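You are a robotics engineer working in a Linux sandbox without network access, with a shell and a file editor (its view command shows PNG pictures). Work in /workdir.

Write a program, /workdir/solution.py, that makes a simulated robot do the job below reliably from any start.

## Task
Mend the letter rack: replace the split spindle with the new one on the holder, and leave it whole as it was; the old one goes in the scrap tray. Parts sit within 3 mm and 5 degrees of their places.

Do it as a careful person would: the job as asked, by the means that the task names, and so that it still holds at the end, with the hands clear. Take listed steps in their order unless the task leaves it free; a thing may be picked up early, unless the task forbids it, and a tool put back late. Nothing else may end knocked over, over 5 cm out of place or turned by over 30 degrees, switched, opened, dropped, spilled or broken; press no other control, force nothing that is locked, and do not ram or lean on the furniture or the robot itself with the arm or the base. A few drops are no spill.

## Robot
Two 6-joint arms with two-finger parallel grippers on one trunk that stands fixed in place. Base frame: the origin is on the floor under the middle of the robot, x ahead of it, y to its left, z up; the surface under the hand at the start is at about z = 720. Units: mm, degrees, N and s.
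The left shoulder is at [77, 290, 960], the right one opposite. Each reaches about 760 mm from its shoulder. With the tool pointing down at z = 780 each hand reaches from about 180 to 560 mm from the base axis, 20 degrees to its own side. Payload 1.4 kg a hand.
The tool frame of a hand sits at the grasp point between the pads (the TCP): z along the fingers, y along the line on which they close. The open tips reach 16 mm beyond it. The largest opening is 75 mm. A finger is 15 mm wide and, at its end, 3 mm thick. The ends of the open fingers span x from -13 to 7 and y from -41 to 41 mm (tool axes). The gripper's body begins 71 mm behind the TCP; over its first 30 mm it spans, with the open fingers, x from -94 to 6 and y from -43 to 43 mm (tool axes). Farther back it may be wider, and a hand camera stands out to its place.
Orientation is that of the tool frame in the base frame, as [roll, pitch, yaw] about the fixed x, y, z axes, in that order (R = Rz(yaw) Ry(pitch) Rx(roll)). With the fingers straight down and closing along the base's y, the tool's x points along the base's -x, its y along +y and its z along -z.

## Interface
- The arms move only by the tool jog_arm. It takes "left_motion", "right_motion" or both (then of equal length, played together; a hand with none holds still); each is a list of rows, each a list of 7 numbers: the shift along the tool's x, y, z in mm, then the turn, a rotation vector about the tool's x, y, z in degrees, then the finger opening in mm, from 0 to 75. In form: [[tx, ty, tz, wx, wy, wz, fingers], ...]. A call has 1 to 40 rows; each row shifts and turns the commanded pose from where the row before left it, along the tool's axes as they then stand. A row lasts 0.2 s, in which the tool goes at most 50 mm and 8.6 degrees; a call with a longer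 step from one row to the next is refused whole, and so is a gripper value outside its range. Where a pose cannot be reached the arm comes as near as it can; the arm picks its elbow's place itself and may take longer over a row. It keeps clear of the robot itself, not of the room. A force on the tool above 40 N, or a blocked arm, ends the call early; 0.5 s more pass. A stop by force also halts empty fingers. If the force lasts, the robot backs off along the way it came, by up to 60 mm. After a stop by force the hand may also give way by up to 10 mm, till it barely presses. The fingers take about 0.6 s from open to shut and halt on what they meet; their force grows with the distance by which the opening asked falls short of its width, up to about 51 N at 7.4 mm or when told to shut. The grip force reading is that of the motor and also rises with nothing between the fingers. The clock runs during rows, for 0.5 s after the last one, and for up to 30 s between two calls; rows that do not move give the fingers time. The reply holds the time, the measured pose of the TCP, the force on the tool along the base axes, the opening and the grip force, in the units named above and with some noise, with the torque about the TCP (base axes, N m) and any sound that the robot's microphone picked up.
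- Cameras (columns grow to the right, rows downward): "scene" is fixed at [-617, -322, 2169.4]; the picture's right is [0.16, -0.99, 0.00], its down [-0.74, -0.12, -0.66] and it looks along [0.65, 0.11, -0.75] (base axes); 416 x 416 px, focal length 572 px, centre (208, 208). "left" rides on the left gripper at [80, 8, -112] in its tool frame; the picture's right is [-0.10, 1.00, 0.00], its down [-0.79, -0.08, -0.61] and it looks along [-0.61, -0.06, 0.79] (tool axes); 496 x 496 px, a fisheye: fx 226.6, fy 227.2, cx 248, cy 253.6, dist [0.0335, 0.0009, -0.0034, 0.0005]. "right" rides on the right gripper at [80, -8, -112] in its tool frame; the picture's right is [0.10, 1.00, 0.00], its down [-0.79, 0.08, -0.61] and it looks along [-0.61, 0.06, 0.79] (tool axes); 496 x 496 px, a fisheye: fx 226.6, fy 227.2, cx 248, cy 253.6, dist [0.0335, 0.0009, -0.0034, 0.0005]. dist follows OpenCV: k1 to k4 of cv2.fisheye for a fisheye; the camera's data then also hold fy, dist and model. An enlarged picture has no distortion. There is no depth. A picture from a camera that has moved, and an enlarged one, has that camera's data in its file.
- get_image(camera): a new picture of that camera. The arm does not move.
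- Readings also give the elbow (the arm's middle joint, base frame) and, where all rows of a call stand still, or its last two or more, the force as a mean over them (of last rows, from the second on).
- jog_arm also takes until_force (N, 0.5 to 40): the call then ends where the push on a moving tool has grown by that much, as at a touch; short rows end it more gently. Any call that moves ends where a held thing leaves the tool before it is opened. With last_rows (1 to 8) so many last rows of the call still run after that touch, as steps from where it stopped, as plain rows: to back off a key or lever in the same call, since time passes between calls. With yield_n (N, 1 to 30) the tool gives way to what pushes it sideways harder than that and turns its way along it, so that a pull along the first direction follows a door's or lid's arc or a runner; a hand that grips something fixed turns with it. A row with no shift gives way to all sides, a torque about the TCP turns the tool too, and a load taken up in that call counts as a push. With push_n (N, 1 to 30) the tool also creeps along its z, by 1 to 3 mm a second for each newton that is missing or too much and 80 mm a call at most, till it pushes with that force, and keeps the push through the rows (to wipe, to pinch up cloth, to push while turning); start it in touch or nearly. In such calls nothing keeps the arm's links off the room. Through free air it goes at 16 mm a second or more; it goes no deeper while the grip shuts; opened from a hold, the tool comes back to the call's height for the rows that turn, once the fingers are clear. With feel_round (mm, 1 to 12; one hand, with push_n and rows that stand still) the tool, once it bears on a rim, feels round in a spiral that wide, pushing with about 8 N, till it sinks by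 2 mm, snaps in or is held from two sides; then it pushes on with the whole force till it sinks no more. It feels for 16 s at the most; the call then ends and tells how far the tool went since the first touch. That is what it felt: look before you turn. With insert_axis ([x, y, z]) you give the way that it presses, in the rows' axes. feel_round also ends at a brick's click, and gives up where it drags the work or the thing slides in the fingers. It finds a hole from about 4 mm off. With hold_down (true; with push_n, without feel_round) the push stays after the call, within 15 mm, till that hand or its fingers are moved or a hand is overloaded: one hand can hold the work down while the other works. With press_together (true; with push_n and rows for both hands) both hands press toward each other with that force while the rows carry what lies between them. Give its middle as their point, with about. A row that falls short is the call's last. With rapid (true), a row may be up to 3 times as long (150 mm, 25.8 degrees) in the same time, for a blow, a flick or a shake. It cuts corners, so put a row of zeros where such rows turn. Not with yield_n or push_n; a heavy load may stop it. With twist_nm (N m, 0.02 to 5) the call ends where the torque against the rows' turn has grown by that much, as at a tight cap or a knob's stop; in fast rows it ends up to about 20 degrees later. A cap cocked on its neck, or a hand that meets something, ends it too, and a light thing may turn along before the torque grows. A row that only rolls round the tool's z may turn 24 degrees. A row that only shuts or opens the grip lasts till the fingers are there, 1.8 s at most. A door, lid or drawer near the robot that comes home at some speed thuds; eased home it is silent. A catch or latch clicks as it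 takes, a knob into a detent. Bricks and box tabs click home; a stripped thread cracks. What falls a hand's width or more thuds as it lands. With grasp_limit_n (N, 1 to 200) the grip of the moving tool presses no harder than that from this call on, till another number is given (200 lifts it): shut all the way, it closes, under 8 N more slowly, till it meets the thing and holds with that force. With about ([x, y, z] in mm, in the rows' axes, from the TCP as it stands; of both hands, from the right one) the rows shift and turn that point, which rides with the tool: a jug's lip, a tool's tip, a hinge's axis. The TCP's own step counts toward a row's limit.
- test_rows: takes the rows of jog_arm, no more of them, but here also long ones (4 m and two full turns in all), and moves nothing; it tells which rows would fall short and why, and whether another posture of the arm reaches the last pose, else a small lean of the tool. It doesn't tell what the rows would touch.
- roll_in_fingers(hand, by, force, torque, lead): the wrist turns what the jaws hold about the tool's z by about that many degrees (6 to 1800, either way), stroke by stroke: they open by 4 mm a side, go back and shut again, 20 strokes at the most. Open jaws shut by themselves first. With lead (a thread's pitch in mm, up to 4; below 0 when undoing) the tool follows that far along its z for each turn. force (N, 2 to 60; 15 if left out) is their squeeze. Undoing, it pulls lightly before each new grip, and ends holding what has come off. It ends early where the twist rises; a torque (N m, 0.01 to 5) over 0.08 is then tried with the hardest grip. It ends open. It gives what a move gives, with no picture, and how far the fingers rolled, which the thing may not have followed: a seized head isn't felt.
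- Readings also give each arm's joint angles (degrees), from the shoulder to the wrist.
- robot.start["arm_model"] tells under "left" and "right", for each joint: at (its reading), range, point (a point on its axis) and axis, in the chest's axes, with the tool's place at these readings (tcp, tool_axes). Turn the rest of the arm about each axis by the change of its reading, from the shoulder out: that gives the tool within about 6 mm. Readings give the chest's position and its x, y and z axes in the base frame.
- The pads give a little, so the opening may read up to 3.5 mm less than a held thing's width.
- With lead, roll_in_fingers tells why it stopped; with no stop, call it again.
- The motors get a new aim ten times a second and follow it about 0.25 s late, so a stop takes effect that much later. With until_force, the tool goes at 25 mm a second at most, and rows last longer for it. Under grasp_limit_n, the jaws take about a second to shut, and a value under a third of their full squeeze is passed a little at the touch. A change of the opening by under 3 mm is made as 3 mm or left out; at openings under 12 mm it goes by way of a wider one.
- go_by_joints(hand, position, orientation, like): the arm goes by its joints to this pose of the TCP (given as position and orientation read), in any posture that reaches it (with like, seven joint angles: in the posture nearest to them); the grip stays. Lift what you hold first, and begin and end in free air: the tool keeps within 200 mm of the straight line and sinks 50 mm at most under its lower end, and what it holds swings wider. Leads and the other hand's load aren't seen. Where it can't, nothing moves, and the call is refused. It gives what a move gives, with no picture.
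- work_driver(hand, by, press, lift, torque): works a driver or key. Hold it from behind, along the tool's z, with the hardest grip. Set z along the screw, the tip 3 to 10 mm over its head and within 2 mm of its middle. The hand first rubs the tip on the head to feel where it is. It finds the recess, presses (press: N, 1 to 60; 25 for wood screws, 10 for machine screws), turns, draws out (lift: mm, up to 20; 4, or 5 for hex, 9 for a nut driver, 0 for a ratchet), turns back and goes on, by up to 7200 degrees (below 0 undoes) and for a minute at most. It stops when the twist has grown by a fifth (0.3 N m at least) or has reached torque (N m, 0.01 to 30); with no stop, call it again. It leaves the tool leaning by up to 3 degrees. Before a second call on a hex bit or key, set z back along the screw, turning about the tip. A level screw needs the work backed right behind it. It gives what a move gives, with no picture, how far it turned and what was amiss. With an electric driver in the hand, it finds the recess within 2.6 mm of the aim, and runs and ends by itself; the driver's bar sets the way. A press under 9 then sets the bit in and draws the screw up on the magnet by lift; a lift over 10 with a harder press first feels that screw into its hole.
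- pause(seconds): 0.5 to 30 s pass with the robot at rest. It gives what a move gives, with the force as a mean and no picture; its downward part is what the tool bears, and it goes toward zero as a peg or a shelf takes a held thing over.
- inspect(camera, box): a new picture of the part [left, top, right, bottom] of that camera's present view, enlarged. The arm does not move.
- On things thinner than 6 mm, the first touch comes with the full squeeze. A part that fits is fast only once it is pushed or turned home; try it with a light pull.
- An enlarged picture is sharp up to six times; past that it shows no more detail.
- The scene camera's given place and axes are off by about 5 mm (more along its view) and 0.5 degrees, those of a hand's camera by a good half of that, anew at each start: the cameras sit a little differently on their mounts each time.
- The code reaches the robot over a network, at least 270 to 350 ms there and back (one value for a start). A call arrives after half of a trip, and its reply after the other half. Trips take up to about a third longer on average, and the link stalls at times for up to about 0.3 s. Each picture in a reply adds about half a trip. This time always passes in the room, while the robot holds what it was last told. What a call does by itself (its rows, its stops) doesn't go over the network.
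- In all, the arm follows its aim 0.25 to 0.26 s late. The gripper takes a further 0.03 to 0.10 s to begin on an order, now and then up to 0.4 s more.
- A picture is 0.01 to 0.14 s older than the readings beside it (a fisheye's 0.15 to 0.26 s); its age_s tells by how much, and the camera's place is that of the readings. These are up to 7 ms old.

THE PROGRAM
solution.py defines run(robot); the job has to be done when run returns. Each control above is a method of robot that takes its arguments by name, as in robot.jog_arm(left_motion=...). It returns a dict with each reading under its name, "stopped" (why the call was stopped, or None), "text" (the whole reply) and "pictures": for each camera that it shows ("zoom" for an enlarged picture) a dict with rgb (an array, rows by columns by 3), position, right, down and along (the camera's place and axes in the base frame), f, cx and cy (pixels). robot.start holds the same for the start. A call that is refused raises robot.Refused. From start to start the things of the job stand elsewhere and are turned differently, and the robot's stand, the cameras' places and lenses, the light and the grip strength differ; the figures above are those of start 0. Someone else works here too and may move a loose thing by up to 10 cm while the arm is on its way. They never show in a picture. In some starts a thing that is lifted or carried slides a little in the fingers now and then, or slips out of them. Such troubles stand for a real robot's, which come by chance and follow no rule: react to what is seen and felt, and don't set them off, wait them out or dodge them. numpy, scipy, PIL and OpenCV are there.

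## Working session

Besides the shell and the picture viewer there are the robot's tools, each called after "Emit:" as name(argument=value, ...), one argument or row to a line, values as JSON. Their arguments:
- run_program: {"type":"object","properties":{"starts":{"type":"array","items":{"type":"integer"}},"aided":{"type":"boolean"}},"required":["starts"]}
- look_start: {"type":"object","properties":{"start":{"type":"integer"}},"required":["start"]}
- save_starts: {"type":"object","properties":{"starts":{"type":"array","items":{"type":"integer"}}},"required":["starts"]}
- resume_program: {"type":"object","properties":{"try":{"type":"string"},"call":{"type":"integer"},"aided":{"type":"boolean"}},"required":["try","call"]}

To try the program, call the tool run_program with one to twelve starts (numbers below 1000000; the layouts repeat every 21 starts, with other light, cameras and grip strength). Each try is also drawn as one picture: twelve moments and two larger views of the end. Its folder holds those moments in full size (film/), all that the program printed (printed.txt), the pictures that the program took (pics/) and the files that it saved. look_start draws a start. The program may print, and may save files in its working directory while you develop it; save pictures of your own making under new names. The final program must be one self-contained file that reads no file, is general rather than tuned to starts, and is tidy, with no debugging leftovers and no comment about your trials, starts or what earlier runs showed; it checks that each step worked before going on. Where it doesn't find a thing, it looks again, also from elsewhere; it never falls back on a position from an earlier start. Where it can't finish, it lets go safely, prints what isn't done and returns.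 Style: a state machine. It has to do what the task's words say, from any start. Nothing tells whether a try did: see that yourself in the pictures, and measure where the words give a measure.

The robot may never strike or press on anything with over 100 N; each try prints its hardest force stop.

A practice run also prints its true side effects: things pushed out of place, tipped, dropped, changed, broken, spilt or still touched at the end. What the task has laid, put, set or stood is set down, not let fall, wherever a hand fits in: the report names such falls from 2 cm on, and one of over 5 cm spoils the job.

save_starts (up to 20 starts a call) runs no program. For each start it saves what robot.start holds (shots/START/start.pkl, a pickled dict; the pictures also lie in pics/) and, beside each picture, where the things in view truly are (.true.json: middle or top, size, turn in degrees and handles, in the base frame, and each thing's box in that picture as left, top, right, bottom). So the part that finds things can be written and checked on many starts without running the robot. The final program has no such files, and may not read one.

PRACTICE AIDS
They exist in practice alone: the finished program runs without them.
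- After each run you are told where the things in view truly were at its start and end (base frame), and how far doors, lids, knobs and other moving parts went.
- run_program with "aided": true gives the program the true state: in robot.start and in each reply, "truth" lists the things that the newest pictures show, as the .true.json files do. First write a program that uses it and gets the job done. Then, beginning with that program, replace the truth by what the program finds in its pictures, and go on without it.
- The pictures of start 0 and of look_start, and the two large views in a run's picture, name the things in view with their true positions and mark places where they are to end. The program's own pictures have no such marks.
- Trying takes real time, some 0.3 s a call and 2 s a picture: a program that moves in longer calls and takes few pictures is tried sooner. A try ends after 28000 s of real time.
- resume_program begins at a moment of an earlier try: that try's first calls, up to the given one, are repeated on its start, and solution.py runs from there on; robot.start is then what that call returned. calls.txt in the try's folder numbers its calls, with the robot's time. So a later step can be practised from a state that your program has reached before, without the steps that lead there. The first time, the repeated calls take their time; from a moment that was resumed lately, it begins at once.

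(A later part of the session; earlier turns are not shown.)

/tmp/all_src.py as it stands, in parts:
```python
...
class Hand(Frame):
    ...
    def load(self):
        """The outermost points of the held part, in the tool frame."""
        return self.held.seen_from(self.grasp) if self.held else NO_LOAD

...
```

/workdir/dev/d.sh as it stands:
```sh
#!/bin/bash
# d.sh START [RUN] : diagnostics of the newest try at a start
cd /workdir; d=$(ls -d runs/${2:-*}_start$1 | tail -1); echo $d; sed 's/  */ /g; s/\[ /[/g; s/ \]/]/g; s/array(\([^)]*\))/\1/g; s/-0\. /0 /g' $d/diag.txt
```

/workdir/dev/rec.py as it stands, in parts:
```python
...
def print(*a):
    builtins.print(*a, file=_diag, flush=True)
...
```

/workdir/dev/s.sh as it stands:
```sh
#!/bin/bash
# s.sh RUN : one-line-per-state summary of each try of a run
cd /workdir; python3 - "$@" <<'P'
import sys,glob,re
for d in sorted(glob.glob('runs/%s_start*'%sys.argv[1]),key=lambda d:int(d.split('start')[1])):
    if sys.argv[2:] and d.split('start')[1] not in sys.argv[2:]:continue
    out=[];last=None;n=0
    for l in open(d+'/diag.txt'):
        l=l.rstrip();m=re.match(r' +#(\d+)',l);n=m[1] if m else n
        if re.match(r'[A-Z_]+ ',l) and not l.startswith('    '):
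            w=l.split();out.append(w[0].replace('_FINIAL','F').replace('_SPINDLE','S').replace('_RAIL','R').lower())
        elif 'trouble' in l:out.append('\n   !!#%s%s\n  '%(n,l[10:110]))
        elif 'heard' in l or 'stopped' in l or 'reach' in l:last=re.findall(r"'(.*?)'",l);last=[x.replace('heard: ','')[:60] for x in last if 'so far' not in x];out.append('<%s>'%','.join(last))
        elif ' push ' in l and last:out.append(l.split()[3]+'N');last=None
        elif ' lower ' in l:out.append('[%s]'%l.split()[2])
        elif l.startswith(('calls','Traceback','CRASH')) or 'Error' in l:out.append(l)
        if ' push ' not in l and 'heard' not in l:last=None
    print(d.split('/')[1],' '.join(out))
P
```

Emit:
run_program(
  starts=[46,47,48,49,50,51,52,53,54,55,56,57],
  aided=true,
)

```text
start 46: the program ran to its end; ended at 795 s after 511 calls; force stops 0; side effects: none; picture: runs/027_start46/film.png
truly, at the start (base frame, mm): letter rack middle [447.0, -96.0, 772.0], turned -48.0 degrees; spindle middle [402.0, -87.0, 768.0], turned -48.0 degrees; spindle middle [660.0, 28.0, 772.0], turned -18.0 degrees; spindle middle [451.0, -142.0, 768.0], turned -48.0 degrees; top rail middle [426.0, -114.0, 804.0], turned -48.0 degrees; ball finial middle [377.0, -60.0, 823.0], turned -48.0 degrees; ball finial middle [476.0, -169.0, 823.0], turned -48.0 degrees; split spindle middle [426.0, -114.0, 768.0], turned -48.0 degrees; tray top [348.0, 181.0, 724.0], turned -161.0 degrees; scrap tray middle [348.0, 181.0, 731.0], turned -161.0 degrees; holder middle [660.0, 28.0, 731.0], turned -18.0 degrees
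truly, at the end (base frame, mm): letter rack middle [447.0, -95.0, 772.0], turned -48.0 degrees; spindle middle [402.0, -87.0, 768.0], turned -50.0 degrees; spindle middle [426.0, -115.0, 768.0], turned -33.0 degrees; spindle middle [451.0, -141.0, 768.0], turned -48.0 degrees; top rail middle [427.0, -115.0, 804.0], turned -48.0 degrees; ball finial middle [377.0, -59.0, 823.0], turned -33.0 degrees; ball finial middle [476.0, -169.0, 823.0], turned -48.0 degrees; split spindle middle [331.0, 166.0, 731.0], turned -61.0 degrees; tray top [347.0, 179.0, 724.0], turned -161.0 degrees; scrap tray middle [347.0, 179.0, 731.0], turned -161.0 degrees

start 47: the program ran to its end; ended at 805 s after 519 calls; force stops 0; side effects: none; picture: runs/027_start47/film.png
truly, at the start (base frame, mm): letter rack middle [427.0, -49.0, 772.0], turned 148.0 degrees; spindle middle [473.0, -45.0, 768.0], turned 148.0 degrees; spindle middle [434.0, -308.0, 772.0], turned -144.0 degrees; spindle middle [410.0, -6.0, 768.0], turned 148.0 degrees; top rail middle [442.0, -25.0, 804.0], turned 148.0 degrees; ball finial middle [505.0, -64.0, 823.0], turned 148.0 degrees; ball finial middle [379.0, 13.0, 823.0], turned 148.0 degrees; split spindle middle [442.0, -25.0, 768.0], turned 148.0 degrees; tray top [629.0, 106.0, 724.0], turned -135.0 degrees; holder middle [434.0, -308.0, 731.0], turned -144.0 degrees; letter rack leaflet middle [709.0, -170.0, 853.0], turned -133.0 degrees; scrap tray middle [629.0, 106.0, 731.0], turned -135.0 degrees
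truly, at the end (base frame, mm): letter rack middle [427.0, -49.0, 772.0], turned 149.0 degrees; spindle middle [473.0, -44.0, 768.0], turned 148.0 degrees; spindle middle [441.0, -25.0, 768.0], turned 134.0 degrees; spindle middle [410.0, -6.0, 768.0], turned 149.0 degrees; top rail middle [441.0, -25.0, 804.0], turned 149.0 degrees; ball finial middle [504.0, -63.0, 823.0], turned 149.0 degrees; ball finial middle [378.0, 13.0, 823.0], turned -4.0 degrees; split spindle middle [644.0, 127.0, 731.0], turned 138.0 degrees; tray top [637.0, 105.0, 724.0], turned -133.0 degrees; holder middle [432.0, -308.0, 731.0], turned -144.0 degrees

start 48: the program ran to its end; ended at 760 s after 498 calls; force stops 0; side effects: none; picture: runs/027_start48/film.png
truly, at the start (base frame, mm): letter rack middle [545.0, 55.0, 772.0], turned -86.0 degrees; spindle middle [515.0, 91.0, 768.0], turned -86.0 degrees; spindle middle [538.0, -253.0, 772.0], turned -67.0 degrees; spindle middle [520.0, 17.0, 768.0], turned -86.0 degrees; top rail middle [517.0, 54.0, 804.0], turned -86.0 degrees; ball finial middle [513.0, 128.0, 823.0], turned -86.0 degrees; ball finial middle [522.0, -20.0, 823.0], turned -86.0 degrees; split spindle middle [517.0, 54.0, 768.0], turned -86.0 degrees; tray top [570.0, 270.0, 724.0], turned -90.0 degrees; scrap tray middle [570.0, 270.0, 731.0], turned -90.0 degrees; holder middle [538.0, -253.0, 731.0], turned -67.0 degrees
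truly, at the end (base frame, mm): letter rack middle [546.0, 55.0, 772.0], turned -87.0 degrees; spindle middle [516.0, 91.0, 768.0], turned -87.0 degrees; spindle middle [518.0, 54.0, 768.0], turned -86.0 degrees; spindle middle [520.0, 17.0, 768.0], turned -86.0 degrees; top rail middle [518.0, 53.0, 804.0], turned -87.0 degrees; ball finial middle [513.0, 128.0, 823.0], turned 78.0 degrees; ball finial middle [522.0, -20.0, 823.0], turned -88.0 degrees; split spindle middle [580.0, 249.0, 731.0], turned 12.0 degrees; tray top [570.0, 270.0, 724.0], turned -90.0 degrees; holder middle [537.0, -252.0, 731.0], turned -68.0 degrees; scrap tray middle [570.0, 270.0, 731.0], turned -90.0 degrees

start 49: the program ran to its end; ended at 808 s after 510 calls; force stops 0; side effects: none; picture: runs/027_start49/film.png
truly, at the start (base frame, mm): letter rack middle [526.0, 20.0, 772.0], turned -91.0 degrees; spindle middle [499.0, 57.0, 768.0], turned -91.0 degrees; spindle middle [534.0, -156.0, 772.0], turned -81.0 degrees; spindle middle [498.0, -17.0, 768.0], turned -91.0 degrees; top rail middle [498.0, 20.0, 804.0], turned -91.0 degrees; ball finial middle [499.0, 94.0, 823.0], turned -91.0 degrees; ball finial middle [497.0, -54.0, 823.0], turned -91.0 degrees; split spindle middle [498.0, 20.0, 768.0], turned -91.0 degrees; tray top [520.0, 320.0, 724.0], turned -90.0 degrees; holder middle [534.0, -156.0, 731.0], turned -81.0 degrees; scrap tray middle [520.0, 320.0, 731.0], turned -90.0 degrees
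truly, at the end (base frame, mm): letter rack middle [526.0, 20.0, 772.0], turned -91.0 degrees; spindle middle [499.0, 57.0, 768.0], turned -91.0 degrees; spindle middle [498.0, 20.0, 768.0], turned -76.0 degrees; spindle middle [497.0, -17.0, 768.0], turned -91.0 degrees; top rail middle [498.0, 21.0, 804.0], turned -92.0 degrees; ball finial middle [499.0, 94.0, 823.0], turned -29.0 degrees; ball finial middle [496.0, -54.0, 823.0], turned -165.0 degrees; split spindle middle [513.0, 342.0, 731.0], turned -175.0 degrees; tray top [520.0, 321.0, 724.0], turned -90.0 degrees; scrap tray middle [520.0, 321.0, 731.0], turned -90.0 degrees; holder middle [533.0, -156.0, 731.0], turned -81.0 degrees

start 50: the program ran to its end; ended at 747 s after 502 calls; force stops 0; side effects: none; picture: runs/027_start50/film.png
truly, at the start (base frame, mm): letter rack middle [408.0, 6.0, 772.0], turned -119.0 degrees; spindle middle [401.0, 52.0, 768.0], turned -119.0 degrees; spindle middle [573.0, -139.0, 772.0], turned -61.0 degrees; spindle middle [365.0, -13.0, 768.0], turned -119.0 degrees; top rail middle [383.0, 19.0, 804.0], turned -119.0 degrees; ball finial middle [419.0, 84.0, 823.0], turned -119.0 degrees; ball finial middle [347.0, -45.0, 823.0], turned -119.0 degrees; split spindle middle [383.0, 19.0, 768.0], turned -119.0 degrees; tray top [318.0, 205.0, 724.0], turned -45.0 degrees; scrap tray middle [318.0, 205.0, 731.0], turned -45.0 degrees; holder middle [573.0, -139.0, 731.0], turned -61.0 degrees; letter rack leaflet middle [657.0, 304.0, 853.0], turned -48.0 degrees
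truly, at the end (base frame, mm): letter rack middle [407.0, 6.0, 772.0], turned -119.0 degrees; spindle middle [401.0, 52.0, 768.0], turned -119.0 degrees; spindle middle [383.0, 20.0, 768.0], turned -119.0 degrees; spindle middle [365.0, -12.0, 768.0], turned -119.0 degrees; top rail middle [383.0, 20.0, 804.0], turned -119.0 degrees; ball finial middle [419.0, 85.0, 823.0], turned -119.0 degrees; ball finial middle [347.0, -45.0, 823.0], turned -104.0 degrees; split spindle middle [336.0, 186.0, 731.0], turned -160.0 degrees; tray top [319.0, 201.0, 724.0], turned -45.0 degrees; scrap tray middle [319.0, 201.0, 731.0], turned -45.0 degrees

start 51: the program ran to its end; ended at 814 s after 549 calls; force stops 0; side effects: none; picture: runs/027_start51/film.png
truly, at the start (base frame, mm): letter rack middle [432.0, 0.0, 772.0], turned -67.0 degrees; spindle middle [391.0, 23.0, 768.0], turned -67.0 degrees; spindle middle [627.0, -73.0, 772.0], turned -43.0 degrees; spindle middle [420.0, -45.0, 768.0], turned -67.0 degrees; top rail middle [406.0, -11.0, 804.0], turned -67.0 degrees; ball finial middle [377.0, 57.0, 823.0], turned -67.0 degrees; ball finial middle [435.0, -79.0, 823.0], turned -67.0 degrees; split spindle middle [406.0, -11.0, 768.0], turned -67.0 degrees; tray top [344.0, 218.0, 724.0], turned -134.0 degrees; scrap tray middle [344.0, 218.0, 731.0], turned -134.0 degrees; holder middle [627.0, -73.0, 731.0], turned -43.0 degrees; letter rack leaflet middle [686.0, 239.0, 853.0], turned -29.0 degrees
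truly, at the end (base frame, mm): letter rack middle [432.0, 2.0, 772.0], turned -67.0 degrees; spindle middle [392.0, 25.0, 768.0], turned -67.0 degrees; spindle middle [407.0, -9.0, 768.0], turned -52.0 degrees; spindle middle [421.0, -43.0, 768.0], turned -67.0 degrees; top rail middle [407.0, -8.0, 804.0], turned -67.0 degrees; ball finial middle [377.0, 59.0, 823.0], turned -67.0 degrees; ball finial middle [435.0, -77.0, 823.0], turned -67.0 degrees; split spindle middle [365.0, 228.0, 731.0], turned 141.0 degrees; tray top [347.0, 220.0, 724.0], turned -134.0 degrees; scrap tray middle [347.0, 220.0, 731.0], turned -134.0 degrees

start 52: the program ran to its end; ended at 806 s after 509 calls; force stops 0; side effects: none; picture: runs/027_start52/film.png
truly, at the start (base frame, mm): letter rack middle [445.0, 13.0, 772.0], turned -83.0 degrees; spindle middle [413.0, 46.0, 768.0], turned -83.0 degrees; spindle middle [596.0, -67.0, 772.0], turned -69.0 degrees; spindle middle [422.0, -28.0, 768.0], turned -83.0 degrees; top rail middle [417.0, 9.0, 804.0], turned -83.0 degrees; ball finial middle [408.0, 82.0, 823.0], turned -83.0 degrees; ball finial middle [427.0, -64.0, 823.0], turned -83.0 degrees; split spindle middle [417.0, 9.0, 768.0], turned -83.0 degrees; tray top [334.0, 221.0, 724.0], turned 9.0 degrees; scrap tray middle [334.0, 221.0, 731.0], turned 9.0 degrees; holder middle [596.0, -67.0, 731.0], turned -69.0 degrees; letter rack leaflet middle [665.0, 224.0, 853.0], turned -52.0 degrees
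truly, at the end (base frame, mm): letter rack middle [446.0, 14.0, 772.0], turned -83.0 degrees; spindle middle [413.0, 47.0, 768.0], turned -83.0 degrees; spindle middle [418.0, 11.0, 768.0], turned -97.0 degrees; spindle middle [423.0, -26.0, 768.0], turned -83.0 degrees; top rail middle [418.0, 11.0, 804.0], turned -83.0 degrees; ball finial middle [409.0, 84.0, 823.0], turned -84.0 degrees; ball finial middle [427.0, -63.0, 823.0], turned -143.0 degrees; split spindle middle [356.0, 231.0, 731.0], turned 137.0 degrees; tray top [335.0, 222.0, 724.0], turned 9.0 degrees; scrap tray middle [335.0, 222.0, 731.0], turned 9.0 degrees

start 53: the program ran to its end; ended at 791 s after 509 calls; force stops 0; side effects: none; picture: runs/027_start53/film.png
truly, at the start (base frame, mm): letter rack middle [466.0, -115.0, 772.0], turned -15.0 degrees; spindle middle [423.0, -132.0, 768.0], turned -15.0 degrees; spindle middle [626.0, 83.0, 772.0], turned -22.0 degrees; spindle middle [494.0, -151.0, 768.0], turned -15.0 degrees; top rail middle [459.0, -142.0, 804.0], turned -15.0 degrees; ball finial middle [387.0, -122.0, 823.0], turned -15.0 degrees; ball finial middle [530.0, -161.0, 823.0], turned -15.0 degrees; split spindle middle [459.0, -142.0, 768.0], turned -15.0 degrees; tray top [477.0, 163.0, 724.0], turned -2.0 degrees; scrap tray middle [477.0, 163.0, 731.0], turned -2.0 degrees; holder middle [626.0, 83.0, 731.0], turned -22.0 degrees; letter rack leaflet middle [631.0, 331.0, 853.0], turned -43.0 degrees
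truly, at the end (base frame, mm): letter rack middle [466.0, -116.0, 772.0], turned -15.0 degrees; spindle middle [423.0, -133.0, 768.0], turned -15.0 degrees; spindle middle [459.0, -143.0, 768.0], turned -30.0 degrees; spindle middle [494.0, -153.0, 768.0], turned -15.0 degrees; top rail middle [459.0, -143.0, 804.0], turned -15.0 degrees; ball finial middle [387.0, -124.0, 823.0], turned -15.0 degrees; ball finial middle [530.0, -163.0, 823.0], turned -15.0 degrees; split spindle middle [503.0, 169.0, 731.0], turned 151.0 degrees; tray top [478.0, 165.0, 724.0], turned -1.0 degrees; scrap tray middle [478.0, 165.0, 731.0], turned -1.0 degrees; letter rack leaflet middle [631.0, 331.0, 853.0], turned -43.0 degrees

start 54: the program ran to its end; ended at 772 s after 490 calls; force stops 0; side effects: none; picture: runs/027_start54/film.png
truly, at the start (base frame, mm): letter rack middle [387.0, 1.0, 772.0], turned -116.0 degrees; spindle middle [378.0, 46.0, 768.0], turned -116.0 degrees; spindle middle [573.0, -110.0, 772.0], turned -62.0 degrees; spindle middle [345.0, -20.0, 768.0], turned -116.0 degrees; top rail middle [362.0, 13.0, 804.0], turned -116.0 degrees; ball finial middle [394.0, 80.0, 823.0], turned -116.0 degrees; ball finial middle [329.0, -54.0, 823.0], turned -116.0 degrees; split spindle middle [362.0, 13.0, 768.0], turned -116.0 degrees; tray top [312.0, 196.0, 724.0], turned 69.0 degrees; scrap tray middle [312.0, 196.0, 731.0], turned 69.0 degrees; letter rack leaflet middle [569.0, 350.0, 853.0], turned -61.0 degrees; holder middle [573.0, -110.0, 731.0], turned -62.0 degrees
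truly, at the end (base frame, mm): letter rack middle [386.0, 1.0, 772.0], turned -116.0 degrees; spindle middle [377.0, 47.0, 768.0], turned -116.0 degrees; spindle middle [361.0, 13.0, 768.0], turned -131.0 degrees; spindle middle [344.0, -20.0, 768.0], turned -116.0 degrees; top rail middle [360.0, 13.0, 804.0], turned -116.0 degrees; ball finial middle [393.0, 80.0, 823.0], turned -101.0 degrees; ball finial middle [328.0, -53.0, 823.0], turned -101.0 degrees; split spindle middle [319.0, 168.0, 731.0], turned 163.0 degrees; tray top [311.0, 192.0, 724.0], turned 69.0 degrees; scrap tray middle [311.0, 192.0, 731.0], turned 69.0 degrees; letter rack leaflet middle [569.0, 350.0, 853.0], turned -61.0 degrees

start 55: the program ran to its end; ended at 831 s after 511 calls; force stops 0; side effects: none; picture: runs/027_start55/film.png
truly, at the start (base frame, mm): letter rack middle [455.0, 9.0, 772.0], turned -85.0 degrees; spindle middle [424.0, 43.0, 768.0], turned -85.0 degrees; spindle middle [622.0, -148.0, 772.0], turned -22.0 degrees; spindle middle [430.0, -31.0, 768.0], turned -85.0 degrees; top rail middle [427.0, 6.0, 804.0], turned -85.0 degrees; ball finial middle [421.0, 80.0, 823.0], turned -85.0 degrees; ball finial middle [434.0, -68.0, 823.0], turned -85.0 degrees; split spindle middle [427.0, 6.0, 768.0], turned -85.0 degrees; tray top [318.0, 205.0, 724.0], turned -45.0 degrees; scrap tray middle [318.0, 205.0, 731.0], turned -45.0 degrees; letter rack leaflet middle [581.0, 289.0, 853.0], turned -29.0 degrees; holder middle [622.0, -148.0, 731.0], turned -22.0 degrees
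truly, at the end (base frame, mm): letter rack middle [455.0, 10.0, 772.0], turned -85.0 degrees; spindle middle [424.0, 44.0, 768.0], turned -85.0 degrees; spindle middle [427.0, 8.0, 768.0], turned -9.0 degrees; spindle middle [431.0, -30.0, 768.0], turned -85.0 degrees; top rail middle [427.0, 7.0, 804.0], turned -85.0 degrees; ball finial middle [421.0, 81.0, 823.0], turned -84.0 degrees; ball finial middle [433.0, -66.0, 823.0], turned -169.0 degrees; split spindle middle [341.0, 195.0, 731.0], turned 139.0 degrees; tray top [322.0, 207.0, 724.0], turned -45.0 degrees; scrap tray middle [322.0, 207.0, 731.0], turned -45.0 degrees; letter rack leaflet middle [581.0, 289.0, 853.0], turned -29.0 degrees

start 56: the program ran to its end; ended at 847 s after 547 calls; force stops 0; side effects: none; picture: runs/027_start56/film.png
truly, at the start (base frame, mm): letter rack middle [502.0, -51.0, 772.0], turned -73.0 degrees; spindle middle [464.0, -25.0, 768.0], turned -73.0 degrees; spindle middle [503.0, -251.0, 772.0], turned -147.0 degrees; spindle middle [486.0, -95.0, 768.0], turned -73.0 degrees; top rail middle [475.0, -60.0, 804.0], turned -73.0 degrees; ball finial middle [453.0, 11.0, 823.0], turned -73.0 degrees; ball finial middle [497.0, -130.0, 823.0], turned -73.0 degrees; split spindle middle [475.0, -60.0, 768.0], turned -73.0 degrees; tray top [687.0, 151.0, 724.0], turned -34.0 degrees; holder middle [503.0, -251.0, 731.0], turned -147.0 degrees; scrap tray middle [687.0, 151.0, 731.0], turned -34.0 degrees
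truly, at the end (base frame, mm): letter rack middle [500.0, -49.0, 772.0], turned -73.0 degrees; spindle middle [462.0, -22.0, 768.0], turned -73.0 degrees; spindle middle [473.0, -57.0, 768.0], turned 137.0 degrees; spindle middle [484.0, -93.0, 768.0], turned -73.0 degrees; top rail middle [473.0, -57.0, 804.0], turned -73.0 degrees; ball finial middle [451.0, 13.0, 823.0], turned -7.0 degrees; ball finial middle [495.0, -128.0, 823.0], turned -74.0 degrees; split spindle middle [698.0, 155.0, 731.0], turned -31.0 degrees; tray top [688.0, 152.0, 724.0], turned -34.0 degrees; holder middle [503.0, -251.0, 731.0], turned -147.0 degrees

start 57: the program ran to its end; ended at 788 s after 531 calls; force stops 0; side effects: none; picture: runs/027_start57/film.png
truly, at the start (base frame, mm): letter rack middle [473.0, -68.0, 772.0], turned 149.0 degrees; spindle middle [519.0, -63.0, 768.0], turned 149.0 degrees; spindle middle [451.0, -281.0, 772.0], turned -113.0 degrees; spindle middle [456.0, -25.0, 768.0], turned 149.0 degrees; top rail middle [488.0, -44.0, 804.0], turned 149.0 degrees; ball finial middle [551.0, -83.0, 823.0], turned 149.0 degrees; ball finial middle [425.0, -6.0, 823.0], turned 149.0 degrees; split spindle middle [488.0, -44.0, 768.0], turned 149.0 degrees; tray top [629.0, 106.0, 724.0], turned -135.0 degrees; holder middle [451.0, -281.0, 731.0], turned -113.0 degrees; scrap tray middle [629.0, 106.0, 731.0], turned -135.0 degrees; letter rack leaflet middle [708.0, -281.0, 853.0], turned -137.0 degrees
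truly, at the end (base frame, mm): letter rack middle [470.0, -67.0, 772.0], turned 150.0 degrees; spindle middle [516.0, -61.0, 768.0], turned 150.0 degrees; spindle middle [484.0, -42.0, 768.0], turned 150.0 degrees; spindle middle [452.0, -24.0, 768.0], turned 149.0 degrees; top rail middle [484.0, -43.0, 804.0], turned 150.0 degrees; ball finial middle [548.0, -80.0, 823.0], turned -76.0 degrees; ball finial middle [420.0, -5.0, 823.0], turned -135.0 degrees; split spindle middle [625.0, 108.0, 731.0], turned 135.0 degrees; tray top [631.0, 107.0, 724.0], turned -135.0 degrees; holder middle [451.0, -281.0, 731.0], turned -113.0 degrees
```

```bash
cd /workdir; bash dev/s.sh 027; ls runs/027_start46; cat runs/027_start46/*.txt | head -0; python3 - <<'E'
import pickle
st,L,sn=pickle.load(open('/workdir/runs/027_start46/log.pkl','rb'))
print(L[-1][2].keys());print(L[-1][2].get('truth'))
E
```

```text
027_start46 pullf [-0.8] <pop> 13N park [0.1] pullf [-1.2] <pop> 11N park [-1.8] liftr park [-1.6] scrap [-3.1] fits [-0.1] fitr [-1.1] fitf [0.5] <snap> 17N fitf [0.6] <snap> 17N calls 511 cpu 80 clock 794.8
027_start47 pullf [0.9] <pop> 11N park [-1.9] pullf [-0.3] <pop> 15N park <stopped in row 9 (left hand): the held thing left the tool; > 
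   !!#129 the finial slipped out
   seek liftr park [2.0] scrap [-3.3] fits [-0.1] fitr [-1.0] fitf [2.0] <snap> 12N fitf 
   !!#426 the finial has moved
   fitf [6.1] [-0.0] <snap> 20N 
   !!#505 not seen in its place: split spindle
   seek calls 519 cpu 97 clock 805.0
027_start48 pullf [-0.5] <pop> 11N park [-0.8] pullf [-2.1] <pop> 9N park [-1.1] liftr park [0.4] scrap [0.7] fits [-0.4] fitr [20.6] [0.2] fitf [1.3] <snap> 14N fitf [1.4] <snap> 10N calls 498 cpu 87 clock 759.9
027_start49 pullf [-0.4] <pop> 7N park [0.1] pullf [-0.9] <pop> 15N park [-0.9] liftr park [1.1] scrap [-3.4] fits [-0.8] fitr [-0.2] fitf 
   !!#380 the finial has moved
   fitf [1.3] <snap> 10N fitf 
   !!#444 the finial has moved
   fitf [0.8] <snap> 22N calls 510 cpu 101 clock 807.9
027_start50 pullf [-0.9] <pop> 13N park [0.3] pullf [-0.3] <pop> 9N park [-0.8] liftr park [-0.9] scrap [0.4] fits [0.1] fitr [0.6] fitf [0.5] <snap> 14N fitf [-0.1] <snap> 10N calls 502 cpu 83 clock 747.1
027_start51 pullf [-0.3] <pop> 11N park [0.8] pullf [0.1] <pop> 11N park [-1.7] liftr park [0.9] scrap [-2.6] fits [-0.8] fitr [21.1] [0.8] fitf [2.4] <snap> 17N fitf [8.5] [8.8] [0.7] <snap> 20N 
   !!#533 not seen in its place: split spindle
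   seek calls 549 cpu 93 clock 814.0
027_start52 pullf [0.2] <pop> 7N park [-0.9] pullf [0.7] <pop> 7N park [-1.6] liftr park [1.4] scrap [0.2] fits [-0.2] fitr [0.5] fitf [1.2] <snap> 7N fitf 
   !!#432 the finial has moved
   fitf [0.9] <snap> 7N calls 509 cpu 88 clock 805.4
027_start53 pullf [-1.6] <pop> 9N park [-0.1] pullf [-0.5] <pop> 9N park [-0.8] liftr park [0.3] scrap [-0.7] fits [-1.6] fitr [-0.6] fitf [0.3] <snap> 10N fitf [0.1] <snap> 12N calls 509 cpu 83 clock 791.3
027_start54 pullf [-0.1] <pop> 11N park [0.1] pullf [-0.2] <pop> 11N park [0.3] liftr park [-2.6] scrap [-3.5] fits [-0.4] fitr [20.6] [-0.4] fitf [0.2] <snap> 17N fitf [1.0] <snap> 14N calls 490 cpu 82 clock 771.7
027_start55 pullf [0.7] <pop> 13N park [0.7] pullf [-0.3] <pop> 7N park [-1.9] liftr park [2.5] scrap [-2.5] fits [0.0] fitr [18.1] [-1.3] fitf [1.9] <snap> 20N fitf 
   !!#417 the finial has moved
   fitf [1.4] <snap> 10N 
   !!#490 not seen in its place: split spindle
   seek calls 511 cpu 103 clock 831.0
027_start56 pullf [-0.9] <pop> 11N park [-0.6] pullf [0.4] <pop> 9N park [-1.8] liftr park [-2.1] scrap [-3.2] fits [-0.0] fitr [-0.8] fitf 
   !!#380 the finial has moved
   fitf <thud,stopped in row 9 (left hand): the held thing left the tool; > 
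   !!#401 the finial slipped out
   seek fitf [7.2] [0.9] <snap> 17N fitf [1.2] <snap> 12N calls 547 cpu 97 clock 847.2
027_start57 pullf [-1.5] <pop> 13N park [0.2] pullf [-1.3] <pop> 9N park [-2.1] liftr park [2.4] scrap [16.0] 
   !!#272 the split spindle does not reach the tray's floor
   scrap [-3.1] fits [-0.3] fitr [20.3] [0.3] fitf 
   !!#417 the finial has moved
   fitf [1.7] <snap> 20N fitf [0.8] <snap> 10N calls 531 cpu 86 clock 788.0
calls.txt
diag.txt
film
film.png
log.pkl
pics
printed.txt
solution.py
dict_keys(['stopped', 'text', 'clock', 'left_position', 'left_orientation', 'left_wrist_force', 'left_moment', 'left_finger_gap', 'left_finger_force', 'left_joint angles', 'left_elbow', 'right_position', 'right_orientation', 'right_wrist_force', 'right_moment', 'right_finger_gap', 'right_finger_force', 'right_joint angles', 'right_elbow', "right joints allow a turn about the tool's z of", 'chest position', 'chest axes', 'truth', 'pictures'])
[{'name': 'letter rack', 'centre': [447.0, -95.0, 772.0], 'size': [185.0, 88.0, 104.0], 'yaw': -48.0, 'tilt': 0, 'foot_top_z': [720.0, 824.0]}, {'name': 'spindle', 'centre': [402.0, -87.0, 768.0], 'size': [14.0, 14.0, 84.0], 'yaw': -50.0, 'tilt': 0, 'foot_top_z': [726.0, 810.0]}, {'name': 'spindle', 'centre': [426.0, -115.0, 768.0], 'size': [14.0, 14.0, 84.0], 'yaw': -33.0, 'tilt': 0, 'foot_top_z': [726.0, 810.0]}, {'name': 'spindle', 'centre': [451.0, -141.0, 768.0], 'size': [14.0, 14.0, 84.0], 'yaw': -48.0, 'tilt': 0, 'foot_top_z': [726.0, 810.0]}, {'name': 'top rail', 'centre': [427.0, -115.0, 804.0], 'size': [178.0, 20.0, 12.0], 'yaw': -48.0, 'tilt': 0, 'foot_top_z': [798.0, 810.0]}, {'name': 'ball finial', 'centre': [377.0, -59.0, 823.0], 'size': [21.0, 21.0, 26.0], 'yaw': -33.0, 'tilt': 0, 'foot_top_z': [811.0, 836.0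]}, {'name': 'ball finial', 'centre': [476.0, -169.0, 823.0], 'size': [21.0, 21.0, 26.0], 'yaw': -48.0, 'tilt': 0, 'foot_top_z': [811.0, 836.0]}, {'name': 'split spindle', 'centre': [331.0, 166.0, 731.0], 'size': [14.0, 14.0, 84.0], 'yaw': -61.0, 'tilt': 91, 'foot_top_z': [721.0, 741.0]}, {'name': 'tray', 'top': [347.0, 179.0, 724.0], 'size': [144.0, 114.0], 'yaw': -161.0}, {'name': 'scrap tray', 'centre': [347.0, 179.0, 731.0], 'size': [150.0, 120.0, 22.0], 'yaw': -161.0, 'tilt': 0, 'foot_top_z': [720.0, 742.0]}]
```

```bash
cd /workdir/dev; for s in 47 57 55; do bash d.sh $s 027 | awk '/^SCRAP/{f=1} /^FIT_SP/{f=0} /^CHECK/{f=1} f' | cut -c1-260 | grep -v settle; echo; done
```

```text
SCRAP split spindle
 transfer split spindle ('l t50 az-45 q6 -3 room46', 'grasp', [7.5, -2. , 66.9], 50)
 #208 travel l t50 az-45 q6 -3 room44 [430. -14. 868.] off [1.7 0.9 -2.8]
 #210 look l d[-0.3 2.2 -1.4] e[-1.1 0.3 0. 3.5 0.5 -1.9] rac0.8 hol0.7 tra0.7 new0.7 rai0.7 fin0.4 spl0.6 spi0.8 spi0.8
 #213 look lz d[-0.1 -0.8 0.4] e[-1. 0.3 -0.1 3.7 0.5 -2.] rac0.8 tra0.8 rai0.7 fin0.4 spl0.7 spi0.8 spi0.9
 #233 lift None gap 12.1 1:0.5/0.1/-2 5:0.6/0.2/-2 8:0.7/0.3/-2 10:0.3/0.4/-4 14:0.3/0.5/-4 17:0.3/0.5/-4 21:0.1/0.4/-3
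 #235 look lz d[-0.6 -0.7 -0.6] e[-0.9 0.4 -0.2 3.8 0.4 -2.] rac0.8 tra0.9 rai0.6 fin0.3 spl0.8 spi0.9 spi0.9 held 202/262 grip [-0.2 0.6 0.2] [-0.1 0.5 0.1]
 #237 travel l t28 az21 q6 -103 room12 [614. 124. 882.] off [-0.7 -2.3 2.9]
 #238 look l d[-0.9 -1.7 1.6] e[-0.8 0.2 -0.3 4. 0.4 -1.6] rac0.8 tra0.8 rai0.9 fin0.5 spl0.6 held 61/92 grip [-0.2 0.2 0.3] [0.2 -0.6 -0.3]
 #241 look lz d[0.3 1.1 -3.1] e[-1. 0.6 -0.5 4. 0 -1.5] rac0.8 hol0.5 tra0.9(3) new0.6 rai0.9 spl0.8 held 232/280 grip [0. 0.5 0.2] [0.1 -0.3 -0.2]
 #257 lower -3.3 gap 12.1 21:0.9/0.2/3 19:1.3/0.1/4 16:0.3/0.1/3 12:1.0/0.2/2 10:0.5/0.3/2 8:0.1/0.2/2 5:0.4/0.3/2 3:0.9/0.3/2 1:0.5/0.2/2 -0:1.6/0.2/4 -3:0.4/0.1/4 -3:1.0/0.3/6 -3:2.1/0.8/8 -0:0.7/0.2/11
 #261 look l d[-0.1 1. -3.2] e[-1.1 0.9 -0.5 4. -0.1 -1.4] rac0.6 tra0.8 rai0.8
 #263 locate l split spindle ('0.87', 177, [597.6, 107.2, 730.6], 46, 90)
 #263 recover split spindle ([626.6, 137.7, 731.5], 'in rack', [-86.7, -231.9, 11.5], 'lean 90', '', 'tray') 0s
CHECK 
 #493 travel l t30 az-30 q6 -12 room19 [539. 154. 963.] off [-1.9 -3.5 -2.9]
 #496 look lz d[-5.2 -3. -1.6] e[-1.1 -0.1 0.8 3. -0.5 -2.] rac0.9 hol0.8 tra0.8 new0.7 rai0.7 fin0.8 fin0.8 spl0.3 spi0.8 spi0.8
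 #497 travel l t30 az-30 q6 -14 room24 [516. 174. 963.] off [-1.3 -1.1 -2.2]
 #499 look lz d[0.3 0.1 -0.4] e[-1.1 -0.1 1. 2.8 -0.4 -2.1] rac0.9 hol0.8 tra0.8 new0.9 rai0.8 fin0.7 fin0.9 spl0.3 spi0.9 spi0.8
 #500 travel l t30 az-60 q6 -29 room16 [496. 45. 963.] off [1.8 2.5 4.4]
 #502 look lz d[0.8 2.4 0.2] e[-1.4 -0.1 0.9 2.9 -0.3 -2.2] rac1.0 hol0.9 tra0.8 new0.8 rai0.8 fin0.8 fin0.8 spl0.3 spi0.8 spi0.8
 #503 travel l t0 az0 q6 -100 room18 [469. 194. 908.] off [-0.2 -1.8 -2.5]
 #505 look lz d[1. -3.4 -0.7] e[-1.1 0.1 0.7 2.6 -0.5 -2.] rac0.9 tra0.8 new0.9 rai0.5 fin0.7 spl0.3 spi0.7
 trouble: not seen in its place: split spindle
SEEK split spindle
 #508 travel l t30 az0 q6 19 room16 [540. 129. 963.] off [-1.3 0. 1.5]
 #509 look l d[-1.5 2.7 1.7] e[-1.2 -0.3 0.8 3.1 -0.4 -2.2] rac0.7 tra0.8 rai0.9 fin0.9 spi0.7
 #512 locate l split spindle ('0.89', 187, [603.9, 106.4, 732.1], 47, 90)
 #512 recover split spindle ([633. , 137.2, 731.5], 'in rack', [-94.2, -234.8, 11.5], 'lean 90', '', 'tray') 0s
CHECK 
 #513 travel l t30 az-30 q6 -13 room18 [542. 155. 963.] off [-0.1 -1.7 -2.6]
 #515 look lz d[0.4 -0.6 -1.6] e[-1.2 -0.1 1. 2.8 -0.5 -2.2] rac0.9 hol0.7 tra0.8 new0.8 rai0.7 fin0.8 spl0.7 spi0.7 spi0.7
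 #516 travel l t0 az0 q6 105 room10 [508. 135. 908.] off [1.3 -1.5 3.8]
 #518 look lz d[1. -0.9 1.3] e[-1. -0.2 0.8 2.7 0. -2.1] rac0.7 tra0.6 new0.8 rai0.9 fin0.9 fin0.8 spl0.8 spi0.8 spi0.8
 #519 travel l t30 az0 q6 -5 room22 [300. 320. 1060.] off [0 -0.7 1.1]
The letter rack is mended.
calls 519 cpu 97 clock 805.0

SCRAP split spindle
 transfer split spindle ('l t50 az-104 q6 -70 room18', 'grasp', [2. , -7.5, 66.9], 50)
 #231 travel l t50 az-104 q6 -70 room14 [484. -33. 868.] off [2.8 1.7 2.2]
 #233 look l d[4.2 3. -2.8] e[-0.8 0.9 -0.9 3.4 1.1 -0.7] rac0.6 new0.6 spl0.9 spi0.9 spi0.9
 #236 look lz d[-0.1 0 0.5] e[-0.6 0.8 -1. 3.5 1.7 -0.6] rac0.7 spl1.0 spi1.0 spi0.9
 #255 lift None gap 12.7 1:1.1/0.1/-5 3:0.4/0.1/-6 7:0.7/0.0/-6 9:0.8/0.1/-7 13:1.4/0.4/-6 16:1.8/0.6/-7 21:1.0/0.4/-6
 #257 look lz d[0.9 -0.3 -0.5] e[-0.6 1. -1.2 3.5 1.8 -0.5] rac0.7 spl0.9 spi1.0 spi0.9 held 254/284 grip [-1.1 -1.9 -1.8] [0.1 0.4 -0.1]
 #259 travel l t28 az21 q6 -103 room10 [622. 123. 880.] off [-1.7 -3.1 -3.1]
 #260 look l d[-1.8 -3.1 -1.4] e[-0.3 1. -1.1 3.6 1.5 -0.4] tra0.9 rai0.9 fin0.8 spl0.8 held 80/93 grip [-1.1 -2. -1.6] [0.1 0.3 -0.]
 #263 look lz d[0.5 -1. -3.2] e[-0.4 1.5 -1.4 3.4 1.2 -0.7] rac0.3 tra0.9(3) new0.2 rai0.9 fin0.7(3) spl0.9 held 259/289 grip [-1.3 -2. -1.7] [-0.1 0.9 0.2]
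 #272 lower 16.0 gap 12.7 16:1.1/0.2/-3 16:0.9/0.2/-1 16:1.3/0.3/2 16:2.6/0.7/5
 trouble: the split spindle does not reach the tray's floor
SCRAP split spindle
 #276 travel l t27 az21 q6 -101 room12 [604. 109. 881.] off [1.4 2.2 -5.3]
 #277 look l d[-0.4 1.4 -3.7] e[-0.5 1.8 -1.3 3.4 1.2 -0.7] tra0.6 rai0.9 spl0.8 held 85/97 grip [-1.3 -2.1 -1.4] [0 0.7 0.1]
 #280 look lz d[1.7 1.5 3.6] e[-0.7 1.5 -1.5 3.6 1.2 -0.8] rac0.4 tra0.8 new0.4 rai0.9 fin0.8 spl0.9 held 258/285 grip [-1.3 -2. -1.7] [-0.1 1. 0.2]
 #304 lower -3.1 gap 12.7 32:1.8/0.3/6 29:0.6/0.2/6 29:1.2/0.3/8 25:1.3/0.2/7 23:1.6/0.2/7 18:1.9/0.3/5 17:1.2/0.2/6 16:1.9/0.4/7 13:0.6/0.3/7 11:0.6/0.2/8 6:1.6/0.3/5 4:1.0/0.2/5 2:1.0/0.2/6 0:1.7/0.4/7 -2:0.6/0.5/7 -2:0.2/0.5/9 -3:2.0/0.7/11 0:2.9/0.4/13
 #308 look l d[-1.7 -1.8 -3.4] e[-0.5 1.7 -1.4 3.7 1.1 -0.9] tra0.6 rai0.9 fin0.5
 #310 locate l split spindle ('0.95', 180, [587.4, 84.8, 729.], 46, 90)
 #310 recover split spindle ([616.7, 115.1, 731.5], 'in rack', [-46.1, -200.5, 11.5], 'lean 90', '', 'tray') 1s
CHECK 
 #524 travel l t30 az-30 q6 -13 room19 [541. 155. 963.] off [-0.7 -1.7 -2.8]
 #527 look lz d[-1.7 -0.5 -2.5] e[-0.7 1.1 -1. 3.4 0.2 -1.4] rac0.8 hol0.8 tra0.8 new0.7 rai0.7 fin0.7 fin0.9 spl0.7 spi0.7 spi0.8
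 #528 travel l t30 az-30 q6 -4 room12 [538. 72. 963.] off [0.5 0.5 2.7]
 #530 look lz d[0.5 2. 0.9] e[-1. 1.1 -1.1 3.6 0.2 -1.3] rac0.7 hol0.9 tra0.8 new0.7 rai0.9 fin0.9 fin0.9 spl0.7 spi0.7 spi0.8
 #531 travel l t30 az0 q6 -5 room22 [300. 320. 1060.] off [1. -1.3 -0.8]
The letter rack is mended.
calls 531 cpu 86 clock 788.0

SCRAP split spindle
 transfer split spindle ('l t50 az-71 q6 -29 room45', 'grasp', [-7.5, -2. , 66.9], 50)
 #209 travel r t30 az0 q6 -5 room22 [300. -320. 1060.] off [-0.1 0.6 0.2]
 #210 travel l t50 az-71 q6 -29 room43 [424. 14. 868.] off [-0.4 1.4 -0.3]
 #212 look l d[-1.7 1.2 0.3] e[0.6 0.1 -0.3 1.3 2.7 0.6] rac0.9 new0.5 rai0.7 fin0.8 spl0.7 spi0.8 spi0.7
 #215 look lz d[0. 0.9 0.6] e[0.6 0 -0.4 1.7 2.8 0.8] rac0.7 rai0.5 fin0.7 spl0.9 spi0.9 spi0.9
 #230 lift None gap 12.4 1:0.2/0.0/-5 4:0.8/0.1/-5 7:1.0/0.2/-5 10:1.8/0.4/-5 13:0.4/0.5/-6 17:0.5/0.2/-5 21:0.5/0.1/-5
 #232 look lz d[-0.2 -0.6 -0.7] e[0.6 0.1 -0.6 1.9 2.8 1.] rac0.5 rai0.7 fin0.7 spl0.7 spi0.9 spi0.9 held 130/189 grip [-0.3 -0.2 -0.3] [-0.1 0.2 0.2]
 #234 travel l t25 az44 q6 -91 room27 [327. 185. 882.] off [0.3 -0.5 -3.3]
 #235 look l d[4.3 -1.2 0.8] e[0.4 0.3 -0.8 1. 3.2 0.8] rac0.9 hol0.4 tra0.8 rai0.7 spl0.6 spi0.7 spi0.7 held 60/94 grip [0.1 -0.1 -0.2] [-0.1 -0.1 0.1]
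 #238 look lz d[-0.4 1.9 -2.2] e[0.2 0.7 -0.4 0.1 3.3 1.1] rac0.6 tra0.8(3) fin0.7(4) spl0.6 spi0.5 spi0.6 held 164/276 grip [0.1 -0.1 -0.4] [-0.2 -0.4 0.2]
 #253 lower -2.5 gap 12.4 18:1.0/0.2/-1 15:0.7/0.2/-1 13:0.6/0.2/-1 10:0.8/0.1/-1 9:1.0/0.2/-0 6:1.8/0.3/-0 3:0.7/0.3/-0 0:0.8/0.3/-1 -2:1.7/0.3/-1 -2:2.1/0.6/1 -2:2.0/0.7/3 -0:1.7/0.6/5
 #257 look l d[-1.7 -2.2 1.5] e[0.6 0.3 -0.5 0.5 3. 1.4] rac0.9 hol0.6 tra0.9(3) rai0.8 fin0.1 spi0.8 spi0.7
 #259 locate l split spindle ('0.78', 187, [310.7, 166.3, 731.9], 44, 90)
 #259 recover split spindle ([340.9, 195.5, 731.5], 'in rack', [-195.7, -68.5, 11.5], 'lean 90', '', 'tray') 0s
CHECK 
 #471 travel r t30 az0 q6 -5 room22 [300. -320. 1060.] off [0.3 2.1 -1.1]
 #472 travel l t0 az0 q6 -84 room29 [296. 180. 908.] off [0.1 -0.4 1.8]
 #475 look lz d[-0.3 1.2 1.4] e[1.3 -0.1 -0.3 0.8 4. 1.7] rac0.8 hol0.7 tra0.9 new0.6 rai0.5 fin0.7 fin0.6 spl0.4 spi0.5
 #476 travel l t0 az0 q6 -77 room25 [408. 261. 908.] off [0.1 -1.3 -0.1]
 #478 look lz d[1.7 -2.6 3.6] e[1.5 -0.5 -0.7 0.8 3.8 1.6] rac0.7 tra0.8 spl0.5
 #479 travel l t0 az0 q6 -77 room29 [274. 159. 908.] off [1. -0.5 -0.3]
 #481 look lz d[-1.1 3.5 -3.3] e[1.2 -0.1 -0.2 0.8 3.9 1.7] rac0.7 hol0.7 tra0.9 new0.3 rai0.5 fin0.8 fin0.5 spl0.5 spi0.4 spi0.5
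 #482 travel l t0 az0 q6 -85 room17 [436. 93. 908.] off [-2.2 -0.2 2.3]
 #484 look lz d[0.3 -2.8 -0.9] e[1.2 0. -0.3 0.5 3.3 1.6] rac0.5 hol0.7 tra0.7 rai0.6 fin0.5 fin0.6 spl0.4 spi0.1
 #485 travel l t0 az0 q6 -80 room25 [232. 314. 908.] off [-0.2 0.1 -1.]
 #487 look lz d[1. -0.4 -0.3] e[1.2 0 -0.2 0.1 3.2 1.6] rac0.6 hol0.6 tra0.5 spl0.4 spi0.7
 #488 travel l t0 az0 q6 -25 room28 [193. 53. 908.] off [-1. 0.7 -1.6]
 #490 look lz d[0. 4.6 -1.1] e[1. 0.1 0 0.7 3.6 1.5] rac0.9 hol0.8 tra0.8 new0.8 rai0.6 fin0.8 fin0.6 spl0.4 spi0.8 spi0.6
 trouble: not seen in its place: split spindle
SEEK split spindle
 #493 travel l t0 az0 q6 66 room27 [369. 226. 908.] off [-0.5 -1.2 0.8]
 #494 look l d[3.3 -3.7 5.2] e[1.3 -0.3 -0.6 0.7 3.1 1.7] rac0.8 tra0.9 new0.4 rai0.3 fin0.7 spi0.6
 #496 locate l split spindle ('0.91', 207, [310.6, 167.4, 731.4], 44, 90)
 #496 recover split spindle ([341. , 196.4, 731.5], 'in rack', [-195.5, -70.9, 11.5], 'lean 90', '', 'tray') 1s
CHECK 
 #497 travel l t0 az0 q6 -31 room26 [336. 171. 908.] off [1.2 0.9 0.6]
 #499 look lz d[-0.1 3.3 -1.3] e[0.9 -0.2 -0.3 0.7 3.3 1.7] rac0.9 tra0.9 spl0.4
 #500 travel l t0 az0 q6 -24 room17 [446. 274. 908.] off [0.3 0.7 2.7]
 #502 look lz d[1.4 -3.1 2.] e[1.3 -0.5 -0.5 0.6 3.2 1.8] rac0.7 tra0.8 rai0.9 fin0.5 fin0.3 spl0.4
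 #503 travel l t0 az0 q6 43 room27 [340. 203. 908.] off [1.5 -0.4 -1.4]
 #505 look lz d[-0.6 1.1 -0.8] e[1.1 -0.3 -0.5 0.7 3.2 1.8] rac0.7 hol0.8 tra0.9 new0.8 rai0.6 fin0.8 fin0.5 spl0.5 spi0.7 spi0.6
 #506 travel l t30 az0 q6 -5 room22 [300. 320. 1060.] off [-0.7 -0.3 -0.8]
 #507 travel r t0 az0 q6 -57 room20 [269. 28. 909.] off [0.2 -0.6 0.2]
 #510 look rz d[0 -0.1 -2.2] e[-1.2 0.5 -0.1 1.4 -2.1 -1.7] rac0.8 tra0.8 new0.7 rai0.5 fin0.7 fin0.8 spl0.7 spi0.6 spi0.7
 #511 travel r t30 az0 q6 -5 room22 [300. -320. 1060.] off [0.9 1.9 -0.1]
The letter rack is mended.
calls 511 cpu 103 clock 831.0
```

```bash
cd /workdir/dev; cat > tr.py <<'E'
"tr.py RUN START NAME.. : when things truly moved"
import pickle,glob,sys,numpy as np
d=sorted(glob.glob('/workdir/runs/%s_start%s'%(sys.argv[1],sys.argv[2])))[-1]
st,L,sn=pickle.load(open(d+'/log.pkl','rb'));last={}
for n,(name,kw,r) in enumerate(L,1):
    for t in r.get('truth') or []:
        if t['name'] in sys.argv[3:]:
            v=(*t.get('centre',t.get('top')),t['yaw'],t.get('tilt',0))
            if t['name'] not in last or np.abs(np.subtract(v,last[t['name']])).max()>=1.5:print('#%d'%n,name,t['name'],v);last[t['name']]=v
E
python3 tr.py 027 47 "scrap tray"; python3 tr.py 027 47 "split spindle" | tail -12;  python3 tr.py 027 50 "scrap tray";python3 tr.py 027 55 "scrap tray"; python3 tr.py 027 57 "letter rack"; python3 tr.py 027 56 "letter rack"
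```

```text
#18 jog_arm scrap tray (629.0, 106.0, 731.0, -135.0, 0)
#257 jog_arm scrap tray (631.0, 107.0, 731.0, -135.0, 0)
#435 jog_arm scrap tray (637.0, 105.0, 731.0, -133.0, 0)
#245 jog_arm split spindle (639.0, 128.0, 760.0, 111.0, 75)
#246 jog_arm split spindle (639.0, 128.0, 757.0, 111.0, 75)
#247 jog_arm split spindle (639.0, 129.0, 753.0, 111.0, 75)
#248 jog_arm split spindle (639.0, 129.0, 751.0, 111.0, 75)
#249 jog_arm split spindle (639.0, 128.0, 749.0, 111.0, 75)
#250 jog_arm split spindle (639.0, 129.0, 746.0, 111.0, 75)
#251 jog_arm split spindle (640.0, 128.0, 744.0, 111.0, 75)
#252 jog_arm split spindle (640.0, 128.0, 742.0, 111.0, 75)
#254 jog_arm split spindle (640.0, 128.0, 738.0, 111.0, 75)
#257 jog_arm split spindle (642.0, 128.0, 738.0, 113.0, 76)
#259 jog_arm split spindle (639.0, 127.0, 731.0, 135.0, 90)
#435 jog_arm split spindle (644.0, 127.0, 731.0, 138.0, 91)
#1 jog_arm scrap tray (318.0, 205.0, 731.0, -45.0, 0)
#282 jog_arm scrap tray (319.0, 202.0, 731.0, -45.0, 0)
#1 jog_arm scrap tray (318.0, 205.0, 731.0, -45.0, 0)
#251 jog_arm scrap tray (320.0, 206.0, 731.0, -45.0, 0)
#253 jog_arm scrap tray (322.0, 207.0, 731.0, -45.0, 0)
#1 jog_arm letter rack (473.0, -68.0, 772.0, 149.0, 0)
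#248 jog_arm letter rack (470.0, -67.0, 772.0, 150.0, 0)
#1 jog_arm letter rack (502.0, -51.0, 772.0, -73.0, 0)
#463 jog_arm letter rack (499.0, -49.0, 772.0, -73.0, 0)
```

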